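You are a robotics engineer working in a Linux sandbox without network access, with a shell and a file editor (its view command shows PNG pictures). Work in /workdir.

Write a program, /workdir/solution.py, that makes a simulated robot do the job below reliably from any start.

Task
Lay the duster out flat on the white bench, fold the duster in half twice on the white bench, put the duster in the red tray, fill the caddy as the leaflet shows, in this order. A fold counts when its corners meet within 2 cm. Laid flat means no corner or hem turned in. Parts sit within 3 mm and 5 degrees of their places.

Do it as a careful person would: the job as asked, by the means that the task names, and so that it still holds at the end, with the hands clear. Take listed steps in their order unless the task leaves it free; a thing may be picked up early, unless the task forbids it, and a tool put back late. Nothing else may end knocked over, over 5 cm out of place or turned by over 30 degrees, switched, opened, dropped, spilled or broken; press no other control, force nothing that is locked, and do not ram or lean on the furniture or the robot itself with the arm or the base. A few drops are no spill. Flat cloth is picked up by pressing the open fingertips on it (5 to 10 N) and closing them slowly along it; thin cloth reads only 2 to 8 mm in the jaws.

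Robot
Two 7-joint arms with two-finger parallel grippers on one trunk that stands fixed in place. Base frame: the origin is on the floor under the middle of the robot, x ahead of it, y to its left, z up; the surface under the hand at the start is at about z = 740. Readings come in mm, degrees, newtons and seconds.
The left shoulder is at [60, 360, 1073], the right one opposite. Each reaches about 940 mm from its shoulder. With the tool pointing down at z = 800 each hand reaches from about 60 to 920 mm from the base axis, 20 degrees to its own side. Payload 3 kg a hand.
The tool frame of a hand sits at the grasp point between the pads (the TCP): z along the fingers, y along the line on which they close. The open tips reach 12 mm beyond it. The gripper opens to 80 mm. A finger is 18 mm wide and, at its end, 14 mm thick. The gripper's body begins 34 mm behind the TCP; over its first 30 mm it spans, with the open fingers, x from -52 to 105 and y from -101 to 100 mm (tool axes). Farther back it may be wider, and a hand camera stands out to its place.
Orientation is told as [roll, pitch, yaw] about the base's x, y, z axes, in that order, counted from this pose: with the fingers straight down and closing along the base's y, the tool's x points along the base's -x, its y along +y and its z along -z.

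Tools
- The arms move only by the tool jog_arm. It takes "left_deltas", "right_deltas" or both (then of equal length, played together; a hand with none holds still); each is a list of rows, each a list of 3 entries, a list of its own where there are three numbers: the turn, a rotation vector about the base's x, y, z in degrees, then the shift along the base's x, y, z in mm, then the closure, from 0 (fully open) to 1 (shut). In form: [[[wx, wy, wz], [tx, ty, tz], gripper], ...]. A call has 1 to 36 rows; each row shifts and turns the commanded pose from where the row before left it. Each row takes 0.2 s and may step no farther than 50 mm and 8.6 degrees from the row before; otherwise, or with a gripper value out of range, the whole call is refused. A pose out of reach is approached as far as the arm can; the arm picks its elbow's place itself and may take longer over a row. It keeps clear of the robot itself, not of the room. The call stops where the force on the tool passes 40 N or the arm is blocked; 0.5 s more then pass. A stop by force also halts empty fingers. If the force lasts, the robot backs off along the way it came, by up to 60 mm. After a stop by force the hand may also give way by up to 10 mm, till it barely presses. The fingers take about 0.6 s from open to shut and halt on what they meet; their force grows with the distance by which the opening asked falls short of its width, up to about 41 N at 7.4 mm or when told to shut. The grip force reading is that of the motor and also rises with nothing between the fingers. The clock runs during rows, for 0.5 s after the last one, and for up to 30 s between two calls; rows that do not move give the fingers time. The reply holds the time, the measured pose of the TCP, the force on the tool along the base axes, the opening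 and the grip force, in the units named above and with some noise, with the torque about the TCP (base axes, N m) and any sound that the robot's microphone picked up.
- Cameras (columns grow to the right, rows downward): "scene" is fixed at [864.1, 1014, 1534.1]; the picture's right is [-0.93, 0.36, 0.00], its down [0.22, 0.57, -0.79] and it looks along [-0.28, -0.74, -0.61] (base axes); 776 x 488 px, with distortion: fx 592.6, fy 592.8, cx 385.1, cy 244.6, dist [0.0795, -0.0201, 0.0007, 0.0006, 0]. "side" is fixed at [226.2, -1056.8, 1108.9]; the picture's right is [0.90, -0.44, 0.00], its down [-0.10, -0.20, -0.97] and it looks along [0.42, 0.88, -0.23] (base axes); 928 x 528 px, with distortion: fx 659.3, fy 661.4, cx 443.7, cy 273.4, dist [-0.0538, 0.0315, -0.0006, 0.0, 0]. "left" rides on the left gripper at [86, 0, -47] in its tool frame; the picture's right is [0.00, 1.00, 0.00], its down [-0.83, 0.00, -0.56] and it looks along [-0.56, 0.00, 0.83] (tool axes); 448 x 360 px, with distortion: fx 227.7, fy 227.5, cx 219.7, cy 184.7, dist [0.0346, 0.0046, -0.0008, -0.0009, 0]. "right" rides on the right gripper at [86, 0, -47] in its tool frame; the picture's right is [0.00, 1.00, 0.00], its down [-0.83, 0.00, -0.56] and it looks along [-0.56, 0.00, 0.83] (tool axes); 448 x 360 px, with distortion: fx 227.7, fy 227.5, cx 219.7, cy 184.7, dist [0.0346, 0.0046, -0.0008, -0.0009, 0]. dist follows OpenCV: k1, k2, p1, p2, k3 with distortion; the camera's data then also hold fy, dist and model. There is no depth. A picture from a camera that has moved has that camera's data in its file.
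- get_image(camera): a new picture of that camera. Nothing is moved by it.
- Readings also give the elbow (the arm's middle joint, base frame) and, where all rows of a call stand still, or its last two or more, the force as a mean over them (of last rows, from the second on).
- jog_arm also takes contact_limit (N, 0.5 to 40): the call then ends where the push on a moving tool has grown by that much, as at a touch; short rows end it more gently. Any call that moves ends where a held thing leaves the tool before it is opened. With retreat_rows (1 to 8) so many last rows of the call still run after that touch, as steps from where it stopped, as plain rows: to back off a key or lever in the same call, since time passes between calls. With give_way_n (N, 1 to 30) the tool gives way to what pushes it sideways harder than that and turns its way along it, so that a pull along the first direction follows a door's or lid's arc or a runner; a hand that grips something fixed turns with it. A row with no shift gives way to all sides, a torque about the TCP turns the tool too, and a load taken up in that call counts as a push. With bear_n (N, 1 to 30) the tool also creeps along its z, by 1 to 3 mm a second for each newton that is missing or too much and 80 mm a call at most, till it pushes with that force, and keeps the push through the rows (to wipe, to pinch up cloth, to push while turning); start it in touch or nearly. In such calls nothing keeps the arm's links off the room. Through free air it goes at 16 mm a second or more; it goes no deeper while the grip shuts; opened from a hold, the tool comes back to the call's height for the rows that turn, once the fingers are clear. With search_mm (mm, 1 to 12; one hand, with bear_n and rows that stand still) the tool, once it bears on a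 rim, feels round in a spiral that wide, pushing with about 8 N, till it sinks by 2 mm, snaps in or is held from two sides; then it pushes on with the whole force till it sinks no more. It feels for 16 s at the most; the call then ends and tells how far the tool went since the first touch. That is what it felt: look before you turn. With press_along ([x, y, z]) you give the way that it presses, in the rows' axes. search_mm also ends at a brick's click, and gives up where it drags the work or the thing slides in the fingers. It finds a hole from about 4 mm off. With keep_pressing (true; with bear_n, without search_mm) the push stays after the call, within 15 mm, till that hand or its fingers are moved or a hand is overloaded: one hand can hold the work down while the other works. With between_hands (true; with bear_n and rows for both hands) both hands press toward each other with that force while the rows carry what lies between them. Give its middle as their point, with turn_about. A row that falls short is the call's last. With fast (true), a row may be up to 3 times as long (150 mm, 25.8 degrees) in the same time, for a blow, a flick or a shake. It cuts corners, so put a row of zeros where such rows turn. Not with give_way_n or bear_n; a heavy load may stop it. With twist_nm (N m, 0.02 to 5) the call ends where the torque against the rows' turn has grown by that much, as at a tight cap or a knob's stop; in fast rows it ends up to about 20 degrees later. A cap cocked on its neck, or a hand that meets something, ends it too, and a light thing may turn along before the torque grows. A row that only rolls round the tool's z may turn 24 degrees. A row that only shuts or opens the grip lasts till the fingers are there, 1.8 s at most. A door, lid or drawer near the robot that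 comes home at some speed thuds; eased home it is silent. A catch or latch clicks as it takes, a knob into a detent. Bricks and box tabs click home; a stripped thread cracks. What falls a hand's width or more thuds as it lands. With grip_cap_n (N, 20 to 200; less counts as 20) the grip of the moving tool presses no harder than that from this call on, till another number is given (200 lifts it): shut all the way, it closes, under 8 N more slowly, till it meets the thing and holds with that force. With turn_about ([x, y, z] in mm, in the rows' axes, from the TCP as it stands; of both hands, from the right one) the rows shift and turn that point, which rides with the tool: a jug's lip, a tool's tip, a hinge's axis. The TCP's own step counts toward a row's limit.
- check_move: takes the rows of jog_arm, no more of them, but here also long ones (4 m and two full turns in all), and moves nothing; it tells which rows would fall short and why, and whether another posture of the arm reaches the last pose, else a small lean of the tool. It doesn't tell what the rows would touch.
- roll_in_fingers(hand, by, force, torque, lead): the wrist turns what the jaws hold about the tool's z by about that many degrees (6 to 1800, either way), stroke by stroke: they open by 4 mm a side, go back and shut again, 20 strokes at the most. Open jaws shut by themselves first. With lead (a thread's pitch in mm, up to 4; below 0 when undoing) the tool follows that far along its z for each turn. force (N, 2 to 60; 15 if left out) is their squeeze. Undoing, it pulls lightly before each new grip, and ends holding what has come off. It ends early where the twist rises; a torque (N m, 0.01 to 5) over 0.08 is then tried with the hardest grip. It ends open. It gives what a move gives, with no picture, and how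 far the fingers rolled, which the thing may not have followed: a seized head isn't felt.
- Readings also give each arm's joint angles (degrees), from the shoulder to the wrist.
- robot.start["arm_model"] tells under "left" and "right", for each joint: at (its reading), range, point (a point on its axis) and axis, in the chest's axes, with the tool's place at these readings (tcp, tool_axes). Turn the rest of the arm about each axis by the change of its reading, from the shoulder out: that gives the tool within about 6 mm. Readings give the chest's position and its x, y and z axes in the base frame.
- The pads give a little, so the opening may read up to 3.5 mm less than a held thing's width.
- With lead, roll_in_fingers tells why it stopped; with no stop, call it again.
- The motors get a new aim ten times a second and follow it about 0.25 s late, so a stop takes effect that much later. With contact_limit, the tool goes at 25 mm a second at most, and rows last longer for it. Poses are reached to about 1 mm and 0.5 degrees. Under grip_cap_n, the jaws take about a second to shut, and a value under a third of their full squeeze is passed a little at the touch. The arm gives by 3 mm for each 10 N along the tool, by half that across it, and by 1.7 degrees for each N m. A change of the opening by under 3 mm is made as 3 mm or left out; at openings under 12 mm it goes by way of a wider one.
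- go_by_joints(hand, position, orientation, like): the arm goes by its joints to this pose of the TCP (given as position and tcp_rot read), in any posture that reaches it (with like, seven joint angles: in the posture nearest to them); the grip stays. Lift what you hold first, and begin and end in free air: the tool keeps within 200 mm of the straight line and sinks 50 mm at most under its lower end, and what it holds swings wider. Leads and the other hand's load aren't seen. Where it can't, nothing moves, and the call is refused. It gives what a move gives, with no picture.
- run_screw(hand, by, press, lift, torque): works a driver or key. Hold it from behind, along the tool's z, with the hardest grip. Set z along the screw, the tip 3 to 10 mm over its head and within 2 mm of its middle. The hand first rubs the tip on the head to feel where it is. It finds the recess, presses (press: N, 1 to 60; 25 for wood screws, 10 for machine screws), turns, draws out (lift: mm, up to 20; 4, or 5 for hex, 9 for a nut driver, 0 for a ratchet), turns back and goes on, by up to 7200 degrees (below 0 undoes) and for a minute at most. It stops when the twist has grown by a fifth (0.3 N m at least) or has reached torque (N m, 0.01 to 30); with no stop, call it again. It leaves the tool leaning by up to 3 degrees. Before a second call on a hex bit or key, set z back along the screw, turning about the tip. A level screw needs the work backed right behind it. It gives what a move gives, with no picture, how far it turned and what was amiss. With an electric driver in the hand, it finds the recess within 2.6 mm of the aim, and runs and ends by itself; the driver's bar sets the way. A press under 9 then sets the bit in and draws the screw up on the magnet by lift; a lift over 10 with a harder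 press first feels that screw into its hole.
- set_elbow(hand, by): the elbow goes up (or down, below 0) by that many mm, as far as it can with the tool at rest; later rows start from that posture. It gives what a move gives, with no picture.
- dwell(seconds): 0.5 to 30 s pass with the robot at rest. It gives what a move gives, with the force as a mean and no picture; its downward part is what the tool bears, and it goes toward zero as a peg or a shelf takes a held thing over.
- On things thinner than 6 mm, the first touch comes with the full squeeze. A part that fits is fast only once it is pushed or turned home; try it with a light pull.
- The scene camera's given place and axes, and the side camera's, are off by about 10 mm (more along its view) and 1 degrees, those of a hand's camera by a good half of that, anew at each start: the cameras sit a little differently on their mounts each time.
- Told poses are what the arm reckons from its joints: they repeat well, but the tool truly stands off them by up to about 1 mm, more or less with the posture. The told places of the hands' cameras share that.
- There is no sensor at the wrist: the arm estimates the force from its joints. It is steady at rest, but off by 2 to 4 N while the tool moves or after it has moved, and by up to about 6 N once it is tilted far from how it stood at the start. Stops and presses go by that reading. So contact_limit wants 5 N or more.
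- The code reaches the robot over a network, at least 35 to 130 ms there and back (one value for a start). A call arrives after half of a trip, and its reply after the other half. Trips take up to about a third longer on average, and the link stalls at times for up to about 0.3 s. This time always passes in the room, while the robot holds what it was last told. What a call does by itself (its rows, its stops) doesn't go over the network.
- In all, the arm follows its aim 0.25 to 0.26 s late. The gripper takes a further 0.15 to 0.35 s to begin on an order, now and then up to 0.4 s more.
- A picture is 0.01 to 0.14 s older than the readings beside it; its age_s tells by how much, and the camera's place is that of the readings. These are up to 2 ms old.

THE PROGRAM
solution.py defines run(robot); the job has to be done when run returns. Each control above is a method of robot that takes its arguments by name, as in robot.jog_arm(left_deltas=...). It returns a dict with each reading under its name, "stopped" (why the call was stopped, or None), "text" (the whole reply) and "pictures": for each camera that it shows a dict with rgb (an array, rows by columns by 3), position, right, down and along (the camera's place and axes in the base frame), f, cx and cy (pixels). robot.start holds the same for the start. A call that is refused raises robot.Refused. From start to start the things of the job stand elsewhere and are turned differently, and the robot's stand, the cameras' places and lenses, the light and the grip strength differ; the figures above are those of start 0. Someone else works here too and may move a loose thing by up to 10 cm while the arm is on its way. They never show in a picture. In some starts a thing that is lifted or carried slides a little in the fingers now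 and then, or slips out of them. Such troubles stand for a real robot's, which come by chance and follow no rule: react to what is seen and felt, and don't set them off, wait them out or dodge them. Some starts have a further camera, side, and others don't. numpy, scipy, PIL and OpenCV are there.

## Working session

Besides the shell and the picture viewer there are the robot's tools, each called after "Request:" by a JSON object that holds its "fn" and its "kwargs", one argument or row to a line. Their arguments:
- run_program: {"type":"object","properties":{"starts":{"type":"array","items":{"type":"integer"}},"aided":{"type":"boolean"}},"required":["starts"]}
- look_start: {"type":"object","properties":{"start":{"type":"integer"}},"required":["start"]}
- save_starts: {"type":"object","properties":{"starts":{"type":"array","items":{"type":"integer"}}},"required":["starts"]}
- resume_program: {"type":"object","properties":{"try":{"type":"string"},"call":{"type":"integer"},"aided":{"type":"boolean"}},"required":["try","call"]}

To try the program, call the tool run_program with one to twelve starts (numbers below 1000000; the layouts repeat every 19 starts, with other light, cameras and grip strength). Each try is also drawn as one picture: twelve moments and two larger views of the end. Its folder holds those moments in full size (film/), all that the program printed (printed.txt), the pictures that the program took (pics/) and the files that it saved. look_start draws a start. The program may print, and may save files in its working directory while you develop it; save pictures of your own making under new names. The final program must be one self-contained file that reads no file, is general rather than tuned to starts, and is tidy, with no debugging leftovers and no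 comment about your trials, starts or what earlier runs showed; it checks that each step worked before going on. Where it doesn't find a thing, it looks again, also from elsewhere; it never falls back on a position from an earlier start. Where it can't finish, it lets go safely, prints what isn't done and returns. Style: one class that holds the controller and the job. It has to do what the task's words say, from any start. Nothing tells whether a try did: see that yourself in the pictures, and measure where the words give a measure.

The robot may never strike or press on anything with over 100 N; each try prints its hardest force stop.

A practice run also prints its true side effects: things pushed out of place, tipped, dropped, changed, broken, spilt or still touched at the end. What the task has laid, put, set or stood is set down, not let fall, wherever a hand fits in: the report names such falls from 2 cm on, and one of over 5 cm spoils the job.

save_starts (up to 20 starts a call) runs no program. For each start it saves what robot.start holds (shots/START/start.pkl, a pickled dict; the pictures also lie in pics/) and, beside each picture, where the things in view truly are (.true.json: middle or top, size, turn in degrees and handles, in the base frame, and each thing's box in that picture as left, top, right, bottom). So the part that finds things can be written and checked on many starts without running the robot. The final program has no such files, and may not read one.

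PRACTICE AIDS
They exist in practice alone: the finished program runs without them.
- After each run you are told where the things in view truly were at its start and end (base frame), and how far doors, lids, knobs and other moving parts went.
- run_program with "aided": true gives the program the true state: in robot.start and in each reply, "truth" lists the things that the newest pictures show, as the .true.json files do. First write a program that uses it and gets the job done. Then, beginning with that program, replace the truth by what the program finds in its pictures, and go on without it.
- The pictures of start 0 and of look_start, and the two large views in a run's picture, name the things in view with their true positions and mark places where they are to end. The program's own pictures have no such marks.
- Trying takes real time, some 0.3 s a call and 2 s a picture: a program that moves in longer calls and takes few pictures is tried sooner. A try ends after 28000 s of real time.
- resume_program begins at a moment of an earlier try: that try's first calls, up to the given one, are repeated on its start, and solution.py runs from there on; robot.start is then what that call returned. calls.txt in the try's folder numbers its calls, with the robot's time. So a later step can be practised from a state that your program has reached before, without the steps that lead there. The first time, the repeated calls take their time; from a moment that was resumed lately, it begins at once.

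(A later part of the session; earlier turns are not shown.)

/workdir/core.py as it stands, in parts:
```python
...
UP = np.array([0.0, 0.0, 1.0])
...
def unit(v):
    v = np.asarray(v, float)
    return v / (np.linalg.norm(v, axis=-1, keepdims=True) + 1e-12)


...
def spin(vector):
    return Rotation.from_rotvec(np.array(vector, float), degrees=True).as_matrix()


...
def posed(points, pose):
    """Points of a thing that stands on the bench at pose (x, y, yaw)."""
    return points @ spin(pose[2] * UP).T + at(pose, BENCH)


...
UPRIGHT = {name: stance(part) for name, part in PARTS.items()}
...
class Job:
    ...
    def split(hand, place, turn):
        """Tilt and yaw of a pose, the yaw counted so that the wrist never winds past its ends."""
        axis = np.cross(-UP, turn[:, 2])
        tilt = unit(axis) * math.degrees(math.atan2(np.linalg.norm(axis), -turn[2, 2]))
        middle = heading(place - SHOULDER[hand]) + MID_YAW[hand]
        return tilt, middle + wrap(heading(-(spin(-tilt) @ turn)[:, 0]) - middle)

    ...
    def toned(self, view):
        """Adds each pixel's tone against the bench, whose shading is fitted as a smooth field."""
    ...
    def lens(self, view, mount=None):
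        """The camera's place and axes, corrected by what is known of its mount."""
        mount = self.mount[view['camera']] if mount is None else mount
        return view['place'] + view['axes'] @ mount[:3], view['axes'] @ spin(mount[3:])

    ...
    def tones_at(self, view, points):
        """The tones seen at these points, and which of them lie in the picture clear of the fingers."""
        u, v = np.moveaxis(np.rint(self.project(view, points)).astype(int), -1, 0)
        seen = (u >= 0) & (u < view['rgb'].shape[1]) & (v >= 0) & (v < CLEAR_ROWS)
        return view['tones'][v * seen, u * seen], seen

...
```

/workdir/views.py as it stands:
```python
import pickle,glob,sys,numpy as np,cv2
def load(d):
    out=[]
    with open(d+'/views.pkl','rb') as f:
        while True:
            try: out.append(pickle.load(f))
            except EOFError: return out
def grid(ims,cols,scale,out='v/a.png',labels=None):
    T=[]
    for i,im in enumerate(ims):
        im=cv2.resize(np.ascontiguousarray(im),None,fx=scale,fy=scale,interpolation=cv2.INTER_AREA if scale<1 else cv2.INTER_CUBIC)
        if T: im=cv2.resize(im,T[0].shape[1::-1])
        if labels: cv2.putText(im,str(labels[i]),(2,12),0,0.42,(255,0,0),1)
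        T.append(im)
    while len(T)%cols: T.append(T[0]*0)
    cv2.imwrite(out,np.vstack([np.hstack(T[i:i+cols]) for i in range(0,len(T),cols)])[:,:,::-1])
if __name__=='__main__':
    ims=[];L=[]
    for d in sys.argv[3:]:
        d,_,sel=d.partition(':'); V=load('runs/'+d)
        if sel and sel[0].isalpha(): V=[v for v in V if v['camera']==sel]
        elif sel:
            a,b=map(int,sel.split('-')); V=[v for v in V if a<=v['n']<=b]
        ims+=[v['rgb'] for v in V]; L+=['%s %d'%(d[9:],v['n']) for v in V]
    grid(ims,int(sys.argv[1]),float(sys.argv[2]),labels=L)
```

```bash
        for hand in HANDS:
            if hand != holder:
                self.jaws({hand: 50}, 2)
                self.move({hand: [self.risen(hand, 1000), REST[hand]]})
        if holder:
            self.trail(holder, 1130.0)

    # ---------------------------------------------------------------- laying the duster flat

    def draw_out(self, outline, last_hold):
        """Lifts the duster by the tip that lies farthest from `last_hold`; returns where it was let go, or None."""
        middle, holds = outline.mean(0), []
        for index in range(0, len(outline), 3):
            inward = unit(outline[np.linalg.norm(outline - outline[index], axis=1) < 50].mean(0) - outline[index] +
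                          np.cross(UP, outline[(index + 8) % len(outline)] - outline[index - 8]) * 0.2)
            place = outline[index] + inward * 18
            if self.depth_in(outline, place + inward * 20) > 5:
                worth = gap(place, middle) + 0.3 * (middle[1] - place[1]) if last_hold is None else gap(place, last_hold)
                holds.append((worth + self.luck.uniform(0, 6), place, facing(self.out_for('right', place, inward)), inward * 25))
        for _, *spot in sorted(holds, key=lambda hold: -hold[0]):
            if self.workable('right', *spot[:2]) and self.reachable(self.descent({'right': spot})):
                self.note('draw_out', spot[0].round())
                return self.trail('right') if self.pinch({'right': spot}) else None
        return None

    def hand_spots(self, ends, inward):
        """Where both hands take hold at two (point, margin, inset) ends of a line, if they can."""
        ends = ends if 25 < heading(ends[0][0] - ends[1][0]) % 360 < 205 else ends[::-1]
        out, spots = unit(ends[0][0] - ends[1][0]), {}
        for hand, (point, margin, inset), way in zip(HANDS, ends, (out, -out)):
            place = point - way * margin + inward * inset
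            turns = [facing(way, lean) for lean in ((10, 0, 20) if gap(ends[0][0], ends[1][0]) > 250 else (20,))]
            turn = next((t for t in turns if self.workable(hand, place, t)), None)
            if turn is None:
                return None
            spots[hand] = place, turn, inward * 25
        return spots

    def whole_hems(self, outline):
        """Pairs of square corners that have a whole hem between them, each with its worth."""
        spread = self.spread(outline)
        corners = [c for c in self.corners(outline) if 62 < c['angle'] < 118 and spread > 0.55]
        for a, b in permutations(corners, 2):
            length, course = gap(a['tip'], b['tip']), heading(b['tip'] - a['tip'])
            between = np.roll(outline, -a['index'], 0)[:(b['index'] - a['index']) % len(outline)]
            skew = abs(wrap(heading(a['on']) - course)), abs(wrap(heading(-b['back']) - course))
            if SIDE - 50 < length < SIDE + 15 and max(skew) < 25 and np.abs(np.cross(ray(course), between - a['tip'])[:, 2]).max() < 32:
                flaws = sum(abs(c['angle'] - 90) / 2 + max(0, 70 - c['run']) / 4 + c['blunt'] for c in (a, b))
                inward = ray(course + 90)
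                worth = 58 + 120 * max(0.0, spread - 0.7) - abs(length - SIDE) / 2 - sum(skew) / 2 - flaws + 10 * (inward[0] - 1)
                yield worth, [(c['tip'], 13, self.inset) for c in (a, b)], inward

    def part_hems(self, outline):
        """Long straight edges that trailed when the duster was last laid; of two layers only the upper is taken."""
        deep = 34 if self.spread(outline) < 0.56 else self.inset
        for corner in self.corners(outline):
            for way in (-1, 1):
                run, along, _ = self.straight(outline, corner['index'], way, SIDE + 40, 10)
                inward = np.cross(UP, along * way)
                for length in np.arange(min(run, SIDE), 190, -25.0) if inward[0] > 0.2 and run < SIDE + 25 else ():
                    first = (corner['tip'], 25, 8) if corner['angle'] < 65 else (corner['tip'], 16, deep)
                    last = corner['tip'] + along * length
                    second = (last, 16, deep) if self.depth_in(outline, last - along * 16 + inward * 45) > 0 else (last, 25, 8)
                    yield length + 25 * along[1] * -1, [first, second], inward

    def far_ends(self, outline):
        """Pairs of spots of the duster that lie far apart."""
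        points = outline[::4]
        apart = np.triu(np.linalg.norm(points[:, None] - points[None], axis=2))
        for flat in np.argsort(-apart, axis=None)[:1500:3]:
            a, b = points[flat // len(points)], points[flat % len(points)]
            inside = min(self.depth_in(outline, p + unit(q - p) * 28) for p, q in ((a, b), (b, a)))
            if gap(a, b) > 270 and inside > 7:
                yield gap(a, b) + min(inside, 16), [(a, 28, 0), (b, 28, 0)], STILL

    def lay_route(self, span, reach):
        """Stations that draw the hanging duster over the bench's near edge and lay it down, and the hands' lean."""
        y, end = self.zone[1] + SIDE / 2 - 13 - max(span, 260) / 2, self.zone[0] + reach
        begin = max(end - 430, 265)
        marks = [(begin, 1110), (begin + 25, 1010), (end - 105, 835), (end - 12, 784), (end + 3, 777), (end, TOUCH + 7)]
        far = span < 230 or not self.in_range('left', np.array([end + 8, y + span / 2, TOUCH]), facing(ACROSS, 10))
        return [(np.array([x, y, z]), 90, span) for x, z in marks], 20 if far else 10

    def lay_out(self, holds, kind):
        """Lifts the duster in both hands by the best of these holds and lays it out; tells whether one was tried."""
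        checks, reach = 0, 100 if kind == 'ends' else SIDE / 2 - 26
        for worth, ends, inward in sorted(holds, key=lambda hold: -hold[0]):
            spots = self.hand_spots(ends, inward) if worth > 0 and checks < 6 else None
            if spots is None:
                continue
            middle, course, span = self.line(spots['left'][0], spots['right'][0])
            lift = [(at(middle + (self.zone - middle) * 0.4, 900), course, span), (at(self.zone - 60 * AHEAD, 1110), 90, span)]
            route, lean = self.lay_route(span, reach)
            checks += 1
            if not self.can_carry(spots, lift + route[:3] + route[-1:], lean):
                continue
            self.note('DO', kind, round(worth), [(e[0][:2].round().tolist(),) + e[1:] for e in ends], 'lean', lean, 'sweep', self.sweep)
            if self.pinch(spots):
                if self.carry(lift, lean, 45) and self.carry(*self.lay_route(self.take_up_slack(kind), reach), 32):
                    self.let_go({h: AHEAD * self.sweep for h in HANDS})
                else:
                    self.set_down()
            return True
        return False

    def take_up_slack(self, kind):
        """The span at which the hands lay the duster; unless they hold a whole hem, it is felt out."""
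        left, right = self.place('left'), self.place('right')
        if kind == 'hem':
            return max(gap(left, right), SIDE - 30)
        pull = unit(left - right) * max(0.0, (400 if kind == 'ends' else SIDE - 35) - gap(left, right)) / 2
        if np.linalg.norm(pull) > 3:
            self.shift({'left': pull, 'right': -pull}, step=5, contact_limit=5)
        self.note('stretched', round(gap(self.place('left'), self.place('right'))))
        return gap(self.place('left'), self.place('right')) - (6 if self.now['stopped'] else 0)

    def flatten(self, outline):
        """Works the duster open, a look before each move, until it lies flat; returns its corners."""
        last_hold, draws, widest, stale = None, 0, 0.0, 0
        for _ in range(30):
            spread = self.spread(outline)
            square = self.sheet(outline, SIDE, SIDE, 9, 8) if spread > 0.85 else None
            if square is not None:
                return square
            stale = stale + 1 if spread < min(widest + 0.04, 0.8) else 0
            widest = max(widest, spread)
            self.note('spread %.2f' % spread, 'stale', stale, 'draws', draws)
            if last_hold is not None:
                tongue = np.linalg.norm(outline - last_hold, axis=1).max()
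                laid = (draws > 1 or tongue > 385) and self.lay_out(self.far_ends(outline), 'ends')
            else:
                laid = spread > 0.38 and stale < 2 and (self.lay_out(self.whole_hems(outline), 'hem') or
                                                        self.lay_out(self.part_hems(outline), 'edge') or
                                                        self.lay_out(self.far_ends(outline), 'ends'))
            if laid:
                last_hold, draws = None, 0
            else:
                last_hold, draws, widest = self.draw_out(outline, last_hold), draws + 1, 0.0
            outline = self.see_duster(self.zone if last_hold is None else self.zone + (0, -60, 0))
        raise GiveUp('the duster could not be laid flat')

    # ---------------------------------------------------------------- folding and stowing

    def fold(self, left, right, end, course, lean):
        """Lifts the duster by the line between two points of its edge and lays it down doubled, its fold at `end`."""
        out, way = unit(left - right), ray(course - 90)
        spots = {h: (p - o * 15 - np.cross(out, UP) * self.lead, facing(o, lean), STILL) for h, p, o in (('left', left, out), ('right', right, -out))}
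        middle, start, span = self.line(spots['left'][0], spots['right'][0])
        lift = [(at(middle, 945), start, span), (at(end - way * 215, 945), course, span)]
        route = [(at(end - way * back, z), course, span) for back, z in ((165, 890), (70, 803), (20, 772), (0, TOUCH + 8))]
        if not self.can_carry(spots, lift + route, lean) or not self.pinch(spots):
            return False
        if not self.carry(lift + route, lean, 28):
            self.set_down()
            return False
        self.let_go({h: way * 8 for h in HANDS}, 32)
        return True

    def fold_twice(self, square, lane):
        """Folds the flat duster twice, looking after each fold; returns the packet's corners, or None."""
        middles = (square + np.roll(square, -1, 0)) / 2
        left, right = max(zip(middles, np.roll(middles, 2, 0)), key=lambda pair: (pair[0] - pair[1]) @ ray(100))
        centre = np.array([min(self.near_edge + 205, self.things['tray'][1][0] - 325), self.zone[1] - 10, 0])
        centre[0] = max(centre[0], min(self.zone[0], self.things['tray'][1][0] - 325))
        if not self.fold(left, right, centre + ray(60) * 70, 150, 10):
            return None
        half = self.sheet(self.see_duster(centre, 430, 5), SIDE, 171, 10, 13)
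        self.note('FOLD1', self.probe(ray(150)))
        if half is None:
            return None
        left, right = sorted(((half + np.roll(half, -1, 0)) / 2)[::2], key=lambda p: -p @ ray(60))
        centre = np.array([self.zone[0] - 10, max(self.zone[1] + 40, lane + 245), 0])
        if not self.fold(left, right, centre + AHEAD * 70, 90, 19):
            return None
        packet = self.sheet(self.see_duster(centre, 330, 8), 172, 171, 10, 15)
        self.note('FOLD2', self.probe())
        return packet

    def stow(self, packet):
        """Lifts the packet by the middle of its last fold and lays it in the tray; tells whether it lies there folded."""
        tray = at(self.things['tray'][1], 0)
        spine = max((packet + np.roll(packet, -1, 0)) / 2, key=lambda p: p[0])
        inward = unit(packet.mean(0) - spine)
        place = spine + inward * 8
        if not self.pinch({'right': (place, facing(self.out_for('right', place, inward)), inward * 25)}):
            return False
        end = tray + 64 * AHEAD
        route = [(at(end - back * AHEAD, z), facing(-ACROSS)) for back, z in ((195, 950), (155, 893), (70, 812), (20, 782), (0, 772))]
        self.move({'right': [(at(self.place('right') - 30 * AHEAD, 850),), (at(self.place('right') - 90 * AHEAD, 950),)] + route}, 25)
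        self.let_go({'right': AHEAD * 5}, 32)
        outline = self.see_duster(tray, 330, 12)
        self.note('STOWED', self.probe(), (outline.min(0) - tray).round(), (outline.max(0) - tray).round())
        return np.abs(outline - tray).max() < 114 and self.sheet(outline, 172, 171, 12, 17) is not None
E
cat > src/g_caddy.py <<'E'

    # ---------------------------------------------------------------- filling the caddy

    def pocket(self, name):
        caddy = self.things['caddy'][1]
        return np.r_[posed(at(POCKETS[name], 0), caddy)[:2], caddy[2]]

    def see_parts(self, names):
        """Looks over the caddy and the loose parts afresh."""
        views = [self.look(left=station)[0] for station in self.part_stations()]
        caddy = self.hunt('left', CADDY, views)
        views += [self.look(left=station)[0] for station in self.caddy_stations(caddy)]
        self.fit_caddy(views, caddy)
        for name in set(PARTS) - set(names):
            self.things[name] = SEATED[name], self.pocket(name)
        self.find_parts(views, names)

    def room(self, place, turn, opening, points):
        """The worth of a pose of the left hand: its clearance, less a little for a wound wrist."""
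        if not self.in_range('left', place, turn):
            return -10.0
        return min(self.clearance(place, turn, opening, points), 14) - max(0, self.wound('left', place, turn) - 80) / 12

    def grips(self, name):
        """Ways to take a part and set it in its pocket, the roomiest first: the hand's side at each, and its lean."""
        part, pose = self.things[name]
        points, height, pocket = self.skins(name), BENCH + part['height'] - 11, self.pocket(name)
        takes = range(0, 360, 15) if part['round'] else pose[2] + np.array([90, 270])
        puts = range(0, 360, 15) if part['round'] else pocket[2] + np.array([90, 270])
        found = []
        for lean in (0, 10, -10, 20, -20, 28, -28):
            taking = {a: self.room(at(pose, height), facing(ray(a), lean), part['neck'] + 22, points) for a in takes}
            putting = {a: self.room(at(pocket, height + FLOOR), facing(ray(a), lean), part['neck'] + 9, points) for a in puts}
            found += [(min(taking[a], putting[b]) + (taking[a] + putting[b]) / 8 - abs(lean) / 10 - abs(wrap(a - b)) / 120, a, b, lean)
                      for a in takes for b in puts if min(taking[a], putting[b]) > 1]
        return sorted(found, reverse=True)

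    def headroom(self, name, start, end):
        """How high a part's foot has to be to pass over what stands between two places."""
        points = self.skins(name, 'leaflet')
        path = np.linspace(start[:2], end[:2], 40)
        near = cKDTree(path).query(points[:, :2])[0] < PARTS[name]['girth'] / 2 + 22
        return points[near, 2].max(initial=BENCH) + 18

    def take(self, name, side, lean):
        """Looks at a part from just over it and grips it; returns the hand's place, or None."""
        part, pose = self.things[name]
        height, opening = BENCH + part['height'] - 11, part['neck'] + 22
        self.move({'left': [self.risen('left', 900), (at(pose, 910), facing(ray(side), lean), 0.0)]})
        self.move({'left': (at(pose, max(height + 62, 885)),)}, rest=1)
        views = [self.picture('left')]
        rough, score = self.search(views, part, pose - 12, pose + 12, 3)
        fine, agreement = self.settle(views, part, pose if gap(rough, pose) < 5 else rough, (8, 5, 3))
        self.note('take', name, side, lean, round(score, 2), (fine - pose).round(1), agreement.round(2), self.probe(name, fine))
        if score < 0.12:
            return None
        side += 0 if part['round'] else wrap(fine[2] - pose[2], 180)
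        self.things[name] = part, fine
        if not (self.move({'left': (at(fine, height + 30), facing(ray(side), lean), 1 - opening / 80)}, 20) and
                self.move({'left': (at(fine, height),)}, 6, contact_limit=8)):
            return None
        self.jaws({'left': 0})
        self.note('gripped', self.width('left'), self.now['left_wrist_force'])
        return self.place('left') if -6 < self.width('left') - part['neck'] < 6 else None

    def seat(self, name, side, lean):
        """Lowers the held part into its pocket, feeling for the opening if it meets the rim; tells whether it went in."""
        floor = BENCH + PARTS[name]['height'] - 11 + FLOOR
        depth = RIM - FLOOR
        if not self.move({'left': (at(self.pocket(name), floor + depth + 6), facing(ray(side), lean))}, 12, contact_limit=8, rest=2) and not self.holds('left'):
            return False
        bias = float(np.clip(self.now['left_wrist_force'][2], -5, 5))
        if not self.move({'left': (at(self.pocket(name), floor + depth - 10),)}, 2.5, contact_limit=5) and self.holds('left'):
            self.jog({'left': [[[0, 0, 0], [0, 0, 0], 1.0]] * 3}, bear_n=9 + bias, search_mm=5, press_along=[0, 0, -1])
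            self.note('searched', (self.place('left') - at(self.pocket(name), floor)).round(1), self.now['text'][:200])
        if self.holds('left') and self.place('left')[2] < floor + depth - 6:
            self.move({'left': (at(self.place('left'), floor - 4),)}, 3, contact_limit=6)
        self.note('seat', name, (self.place('left') - at(self.pocket(name), floor)).round(1), self.now['left_wrist_force'], self.width('left'))
        return self.holds('left') and self.place('left')[2] < floor + 13

    def release(self, name):
        self.jaws({'left': PARTS[name]['neck'] + 9})
        self.move({'left': [(self.place('left') + 25 * UP,), self.risen('left', 900)]}, 20)

    def put_in(self, name):
        """Moves one part from the bench into its pocket; tells whether that worked."""
        pose, hold = self.things[name][1], PARTS[name]['height'] - 11
        for _, take, put, lean in self.grips(name)[:60:5]:
            pocket = self.pocket(name)
            level = max(self.headroom(name, pose, pocket) + hold, BENCH + hold + RIM + 30)
            taking, putting = facing(ray(take), lean), facing(ray(put), lean)
            if self.reachable({'left': [(at(pose, 910), taking), (at(pose, BENCH + hold),), (at(pose, level),),
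                                        (at(pocket, level), putting), (at(pocket, BENCH + hold),)]}):
                break
        else:
            return False
        origin = self.take(name, take, lean)
        if origin is None:
            self.jaws({'left': min(80, max(self.width('left'), PARTS[name]['neck'] + 22))})
            self.move({'left': self.risen('left', 900)}, 20)
            return False
        taking, level = self.turn('left'), max(level, 885)
        if self.move({'left': [(at(origin, level),), (at(pocket, level), putting)]}, 30, rest=1):
            caddy = self.things['caddy'][1]
            fine, agreement = self.settle([self.picture('left')], CADDY, caddy, (6, 3, 2))
            self.note('caddy', put, (fine - caddy).round(1), agreement.round(2), self.probe('caddy', fine), self.probe('pocket', name, fine))
            if agreement[0] > 0.4:
                self.things['caddy'] = CADDY, fine
                if self.seat(name, put + fine[2] - caddy[2], lean):
                    self.release(name)
                    self.things[name] = SEATED[name], self.pocket(name)
                    return True
        if self.holds('left'):
            self.move({'left': [self.risen('left', level), (at(origin, level), taking), (origin + 16 * UP,)]}, 30)
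            self.move({'left': (origin - 3 * UP,)}, 3, contact_limit=6)
        self.release(name)
        return False

    def fill_caddy(self):
        """Sets the parts in their pockets in the leaflet's order, looking everything over again after a mishap."""
        self.move({'right': [self.risen('right', 950), REST['right']]})
        loose, fresh = list(PARTS), False
        for _ in range(20):
            if not loose:
                return
            self.unwind('left')
            if not fresh:
                self.see_parts(loose)
            name = loose[0]
            fresh = name in self.things and self.put_in(name)
            self.note('PUT', name, fresh)
            if fresh:
                loose.remove(name)
            else:
                loose.append(loose.pop(0))
        raise GiveUp('not in the caddy: ' + ', '.join(loose))
E
cat > src/h_main.py <<'E'

    # ---------------------------------------------------------------- the job

    def put_duster_away(self, heap):
        lane = self.right_edge + 147
        parking = np.array([min(self.near_edge + BENCH_DEPTH - 135, 950), lane, 0])
        standing = self.skins('tray', 'leaflet')
        self.zone = np.array([min(max(self.near_edge + 185, 520), parking[0] - 309),
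                              np.clip(standing[:, 1].min() - 285, self.right_edge + 330, -220), 0])
        self.note('zone', self.zone.round(), 'parking', parking.round())
        self.move({'left': REST['left']})
        self.slide_tray(parking)
        for _ in range(5):
            packet = self.fold_twice(self.flatten(self.see_duster(heap.mean(0))), lane)
            heap = self.zone[None]
            if packet is None:
                continue
            self.slide_tray(np.array([max(self.tray_home[0], 500), lane, 0]))
            if self.stow(packet):
                self.slide_tray(self.tray_home)
                return
            raise GiveUp('stow')
        raise GiveUp('the duster could not be folded')
E
sed -i 's/from itertools import zip_longest/from itertools import permutations, zip_longest/' src/a_head.py
cat > dev.py <<'E'


import time, pickle, json, traceback
class TimeUp(Exception): pass
class Spy:
    def __init__(s, robot): s.r = robot; s.start = robot.start; s.Refused = robot.Refused; s.truth = {}; s.n = 0; s.take(robot.start); s.t0 = time.time(); s.limit = 1e9
    def take(s, rep):
        for t in rep.get('truth', []) or []: s.truth[t['name'] + ('_top' if 'top' in t else '')] = t
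        return rep
    def __getattr__(s, k):
        def f(**kw):
            if time.time() - s.t0 > s.limit: raise TimeUp()
            s.n += 1
            return s.take(getattr(s.r, k)(**kw))
        return f
class Dev(Job):
    inset, sweep, lead = 8.0, 8.0, 4.5
    def __init__(self, robot):
        self.t0 = time.time(); self.shots = []
        super().__init__(Spy(robot)); self.T = self.robot.truth
        self.rng = np.random.default_rng(int(self.place('left').sum() * 10 + self.place('right').sum() * 7))
    def note(self, *a):
        if a:
            with open('log.txt', 'a') as f: print('[%3d %5.1f|%4.0f]' % (self.robot.n, self.now['time'], time.time() - self.t0), *a, file=f)
    def picture(self, cam):
        w = super().picture(cam); v = {k: x for k, x in w.items() if k not in ('soft', 'tones')}
        v['truth'] = json.loads(json.dumps(self.T)); v['n'] = self.robot.n; v['mount'] = self.mount[cam].copy()
        v['tcp'] = self.place(cam); v['turn'] = self.turn(cam); v['width'] = self.width(cam)
        with open('views.pkl', 'ab') as f: pickle.dump(v, f)
        return w
    def true(self, name):
        for k, t in self.T.items():
            if k.split()[-1] == name: return np.r_[t['centre'][:2], t.get('yaw', 0)]
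    def probe(self, a=None, b=None, c=None):
        if not self.T: return ''
        if isinstance(a, str) and a == 'pocket': return 'pocket err %s' % (posed(at(POCKETS[b], 0), c) - posed(at(POCKETS[b], 0), self.true('caddy')))[:2].round(1)
        if isinstance(a, str):
            e = b - self.true(a); e[2] = wrap(e[2], 180); return 'err %s' % e.round(1)
        c = np.array(self.T['duster']['own_corners'], float)
        if a is None: return 'spread %.0f %s' % (max(np.linalg.norm(p - q) for p in c for q in c), (c - c.mean(0)).round().astype(int).tolist())
        k = np.argsort(c @ a); c = c[k]
        return [((p - q if p[2] > q[2] else q - p) @ np.column_stack([np.cross(a, UP), a, UP])).round().tolist() for p, q in (c[:2], c[2:])]
    def see_duster(self, *a, **k):
        o = super().see_duster(*a, **k); d = self.T.get('duster')
        if d: self.note('TRUE', np.array(d['own_corners'], int).tolist(), 'top', d['top_z'], 'open', d['lies_open'])
        self.vary()
        return o
    def vary(self): pass
    def survey(self):
        heap = super().survey()
        if self.T:
            B = self.T['white bench_top']['top']
            self.note('SURVEY edges', round(self.near_edge - B[0] + 340), round(self.right_edge - B[1] + 590), {k: (p - self.true(k))[:2].round(1).tolist() for k, (_, p) in self.things.items() if k != 'leaflet' and self.true(k) is not None})
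        return heap
def guarded(j, limit, f):
    j.robot.limit = limit
    try: f()
    except (GiveUp, TimeUp) as e: j.note('END', repr(e))
    except Exception: j.note('CRASH', traceback.format_exc())
    else: j.note('END ok')
E
cat > mk.sh <<'E'
#!/bin/sh
cat src/[a-h]_*.py > core.py; cat core.py dev.py "$1" > solution.py; python3 -m py_compile solution.py
E
cat > e12.py <<'E'

def run(robot):
    j = Dev(robot); B = j.T['white bench_top']['top']
    def vary(): j.inset = float(j.rng.choice([2, 8])); j.sweep = float(j.rng.choice([8, 45]))
    j.vary = vary
    def f():
        heap = j.survey()
        if B[0] == 698: j.see_parts = lambda names, g=j.see_parts, first=[1]: first.pop() if first else g(names); j.fill_caddy(); j.look(left=(j.things['caddy'][1], 180, 400, 10))
        else: j.put_duster_away(heap)
    guarded(j, 900, f)
E
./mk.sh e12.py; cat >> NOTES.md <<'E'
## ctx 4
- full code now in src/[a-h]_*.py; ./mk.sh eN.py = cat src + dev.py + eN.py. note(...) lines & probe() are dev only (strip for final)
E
cat > t8.py <<'E'
import sys,glob,time,numpy as np,cv2
from views import load,grid
exec(open('core.py').read())
np.set_printoptions(precision=1,suppress=True,linewidth=220)
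for d in sorted(glob.glob('runs/013*'))[:12]:
    t0=time.time(); j=Job.__new__(Job); j.mount={h:np.zeros(6) for h in HANDS}; j.things={}; j.note=lambda *a:None
    A=[j.toned(v) for v in load(d)]; T={k.split()[-1]:v for k,v in A[-1]['truth'].items()}; tp=lambda k:np.r_[T[k]['centre'][:2],T[k]['yaw']]
    R=[v for v in A if v['camera']=='right']; L=[v for v in A if v['camera']=='left']; L=[L[k] for k in (0,1,2,4,5,6)]
    B=T['bench_top']['top']; j.near_edge=B[0]-340; j.right_edge=B[1]-590
    j.fit_caddy(L,j.hunt('left',CADDY,L[:1])); j.things['tray']=TRAY,tp('tray')
    p,s=j.search(L,LEAFLET,(j.near_edge+300,-150),(j.near_edge+680,600),8); j.things['leaflet']=LEAFLET,p
    heap=j.duster_outline(R[6]); o=[]
    j.note=lambda *a:o.append('%s %.2f/%.2f'%(a[1],a[3],a[4])); j.look=lambda **k:[L[1]]
    j.find_parts(L,list(PARTS),np.vstack([heap+(heap.mean(0)-heap)*s for s in np.arange(0,1,.15)]))
    print(d[-2:],' '.join(o),[round(gap(j.things[k][1],tp(k))) if k in j.things else None for k in PARTS],'%.1fs'%(time.time()-t0)); t0=time.time()
    o=[]
    for k in PARTS:
        j.things[k]=UPRIGHT[k],tp(k)
    for k in PARTS:
        g=j.grips(k); o.append('%s %s'%(k,'%.0f L%d'%(g[0][0],g[0][3]) if g else None)); j.things[k]=SEATED[k],j.pocket(k)
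    print('    ',', '.join(o),'%.1fs'%(time.time()-t0))
E
python3 t8.py
```

```text
19 block 0.76/0.76 pot 0.60/0.60 bottle 0.54/0.54 loupe 0.53/0.53 tube 0.48/0.48 brush 0.40/0.40 can 0.26/0.48 [1, 407, 1, 1, 6, 1, 0] 2.1s
     loupe None, can 18 L0, tube 18 L0, bottle 18 L0, brush 11 L10, pot 2 L20, block 6 L10 0.5s
21 block 0.79/0.79 loupe 0.69/0.69 brush 0.54/0.54 tube 0.53/0.53 can 0.44/0.44 bottle 0.39/0.39 pot 0.25/0.08 [1, 2, 1, 2, 2, None, 1] 2.3s
     loupe 6 L0, can 18 L0, tube 18 L0, bottle 18 L0, brush 11 L10, pot 2 L28, block 5 L10 0.5s
22 brush 0.69/0.69 block 0.68/0.68 tube 0.64/0.64 pot 0.61/0.61 loupe 0.57/0.57 bottle 0.42/0.42 can 0.34/0.34 [0, 1, 1, 0, 1, 0, 0] 2.4s
     loupe 7 L0, can 18 L0, tube 17 L0, bottle 18 L0, brush 15 L20, pot 2 L20, block 6 L10 0.6s
24 block 0.65/0.65 loupe 0.61/0.61 brush 0.59/0.59 tube 0.56/0.56 bottle 0.43/0.43 pot 0.42/0.42 can 0.38/0.38 [1, 1, 0, 1, 1, 1, 1] 2.4s
     loupe 3 L10, can 18 L0, tube 18 L0, bottle 18 L0, brush 14 L-20, pot 3 L-28, block None 0.6s
26 loupe 0.66/0.66 pot 0.65/0.65 block 0.63/0.63 brush 0.60/0.60 tube 0.54/0.54 bottle 0.38/0.38 can 0.32/0.32 [1, 1, 1, 1, 1, 2, 1] 2.4s
     loupe 6 L0, can 18 L0, tube 18 L0, bottle 18 L0, brush 15 L-20, pot 3 L-28, block 3 L-20 0.6s
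28 block 0.72/0.72 pot 0.70/0.70 loupe 0.69/0.69 tube 0.46/0.46 can 0.41/0.41 bottle 0.41/0.41 brush 0.30/0.30 [1, 0, 0, 0, 590, 1, 1] 2.4s
     loupe 1 L28, can 16 L-10, tube 18 L0, bottle 18 L0, brush 15 L-20, pot 3 L-28, block 4 L10 0.5s
29 block 0.77/0.77 loupe 0.68/0.68 pot 0.65/0.65 brush 0.54/0.54 can 0.45/0.45 tube 0.45/0.45 bottle 0.35/0.35 [2, 1, 3, 2, 1, 3, 2] 2.4s
     loupe 7 L0, can 18 L0, tube 18 L0, bottle 18 L0, brush 8 L-10, pot 3 L-28, block 3 L-20 0.5s
31 loupe 0.64/0.64 block 0.61/0.61 bottle 0.57/0.57 brush 0.53/0.53 pot 0.48/0.48 tube 0.45/0.45 can 0.42/0.42 [1, 1, 1, 1, 1, 1, 2] 2.1s
     loupe 7 L0, can 18 L0, tube 18 L0, bottle 18 L0, brush 15 L20, pot 3 L28, block 6 L10 0.5s
33 block 0.73/0.73 pot 0.68/0.68 loupe 0.65/0.65 brush 0.61/0.61 can 0.49/0.49 tube 0.47/0.47 bottle 0.31/0.31 [1, 1, 1, 0, 1, 1, 0] 2.0s
     loupe 5 L0, can 18 L0, tube 18 L0, bottle 18 L0, brush 14 L-20, pot 2 L-28, block 3 L-20 0.5s
34 block 0.74/0.74 loupe 0.70/0.70 pot 0.66/0.66 can 0.53/0.53 brush 0.53/0.53 tube 0.45/0.45 bottle 0.45/0.45 [1, 1, 2, 1, 2, 1, 1] 2.1s
     loupe 7 L0, can 18 L0, tube 18 L0, bottle 18 L0, brush 12 L20, pot 4 L20, block 6 L10 0.5s
36 block 0.70/0.70 pot 0.67/0.67 loupe 0.62/0.62 brush 0.49/0.49 tube 0.47/0.47 bottle 0.44/0.44 can 0.34/0.34 [2, 1, 2, 2, 1, 2, 1] 2.4s
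     loupe 3 L10, can 18 L0, tube 18 L0, bottle 18 L0, brush 15 L-20, pot 3 L-28, block 3 L-20 0.6s
37 block 0.69/0.69 pot 0.61/0.61 loupe 0.57/0.57 tube 0.55/0.55 brush 0.51/0.51 bottle 0.46/0.46 can 0.42/0.42 [1, 0, 1, 0, 0, 1, 0] 2.6s
     loupe 5 L-10, can 18 L0, tube 18 L0, bottle 18 L0, brush 15 L20, pot 4 L20, block 5 L10 0.6s
```

```bash
cd /workdir; cat > t9.py <<'E'
import sys,glob,time,pickle,numpy as np,cv2
from views import load,grid
exec(open('core.py').read())
np.set_printoptions(precision=2,suppress=True,linewidth=220)
ims=[]
for d,m,x in pickle.load(open('v/cal13.pkl','rb')):
    j=Job.__new__(Job); j.mount={'left':m,'right':np.zeros(6)}
    A=[j.toned(v) for v in load(d) if v['camera']=='left']; T={k.split()[-1]:v for k,v in A[-1]['truth'].items()}; tp=lambda k:np.r_[T[k]['centre'][:2],T[k]['yaw']]
    L=[A[k] for k in (0,1,2,4,5,6)]; o=d[-2:]
    for k in ('brush','pot','can','bottle'):
        M=UPRIGHT[k]['marks']; M=M[M[:,9]>0]; top=[];side=[]
        for v in L:
            P=posed(M[:,:3],tp(k)); N=M[:,3:6]@spin(tp(k)[2]*UP).T; t,s=j.tones_at(v,P); f=((N*unit(j.lens(v)[0]-P)).sum(1)>0.3)&s
            top+=list(t[f&(M[:,5]>.5)]); side+=list(t[f&(M[:,5]<.5)&(M[:,2]<60)])
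        o+=' %s %s %s'%(k,np.median(top,0),np.median(side,0))
    print(o)
    if d[-2:] in('21','28'): ims+=[v['rgb'] for v in L[:3]]
grid(ims,3,0.9)
E
python3 t9.py
```

```text
19 brush [-0.31  0.08  0.2 ] [-0.39  0.06  0.18] pot [-0.22  0.23  0.24] [-0.82  0.15  0.13] can [-1.27  0.   -0.01] [-0.71 -0.11  0.03] bottle [0.19 0.   0.01] [-0.94 -0.06 -0.15]
21 brush [-0.21  0.08  0.2 ] [-0.34  0.07  0.2 ] pot [-0.39  0.31  0.33] [-0.61  0.15  0.13] can [-0.68  0.   -0.01] [-0.96 -0.1   0.02] bottle [0.15 0.   0.01] [-0.88 -0.04 -0.12]
22 brush [-0.2   0.08  0.19] [-0.68  0.07  0.2 ] pot [-0.27  0.26  0.26] [-0.69  0.17  0.16] can [-1.29  0.01 -0.01] [-0.81 -0.12  0.04] bottle [0.16 0.   0.01] [-0.89 -0.04 -0.13]
24 brush [-0.1   0.07  0.19] [-0.59  0.07  0.2 ] pot [-0.34  0.29  0.31] [-0.6   0.17  0.16] can [-0.87  0.   -0.  ] [-0.94 -0.1   0.03] bottle [0.2 0.  0. ] [-0.83 -0.05 -0.14]
26 brush [-0.1   0.07  0.19] [-0.64  0.07  0.21] pot [-0.23  0.22  0.21] [-0.8   0.13  0.11] can [-0.74  0.   -0.01] [-1.09 -0.1   0.03] bottle [0.17 0.   0.01] [-0.68 -0.05 -0.15]
28 brush [-0.43  0.09  0.2 ] [-0.32  0.08  0.25] pot [-0.24  0.24  0.23] [-0.82  0.16  0.13] can [-1.01  0.   -0.01] [-0.99 -0.12  0.03] bottle [0.24 0.   0.01] [-0.87 -0.04 -0.12]
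29 brush [-0.22  0.08  0.19] [-0.61  0.07  0.19] pot [-0.26  0.24  0.24] [-0.8   0.17  0.15] can [-0.67  0.   -0.01] [-1.06 -0.11  0.03] bottle [0.14 0.   0.01] [-0.91 -0.04 -0.12]
31 brush [-0.18  0.08  0.2 ] [-0.67  0.07  0.21] pot [-0.3   0.28  0.28] [-0.64  0.18  0.16] can [-0.94  0.   -0.01] [-0.95 -0.09  0.03] bottle [0.17 0.   0.  ] [-0.89 -0.05 -0.16]
33 brush [-0.29  0.07  0.19] [-0.64  0.07  0.21] pot [-0.28  0.24  0.24] [-0.84  0.2   0.19] can [-0.74  0.   -0.  ] [-1.13 -0.11  0.04] bottle [0.18 0.   0.01] [-0.72 -0.04 -0.12]
34 brush [-0.13  0.08  0.19] [-0.65  0.06  0.19] pot [-0.21  0.23  0.23] [-0.82  0.19  0.16] can [-0.77  0.   -0.  ] [-0.99 -0.1   0.03] bottle [0.18 0.   0.  ] [-0.88 -0.05 -0.13]
36 brush [-0.05  0.08  0.2 ] [-0.66  0.07  0.19] pot [-0.22  0.23  0.23] [-0.83  0.16  0.14] can [-0.98  0.   -0.  ] [-1.14 -0.1   0.03] bottle [0.21 0.   0.01] [-0.89 -0.05 -0.14]
37 brush [-0.05  0.07  0.18] [-0.67  0.07  0.23] pot [-0.22  0.22  0.21] [-0.82  0.14  0.12] can [-0.75  0.   -0.01] [-0.98 -0.11  0.03] bottle [0.21 0.   0.01] [-0.79 -0.04 -0.13]
```

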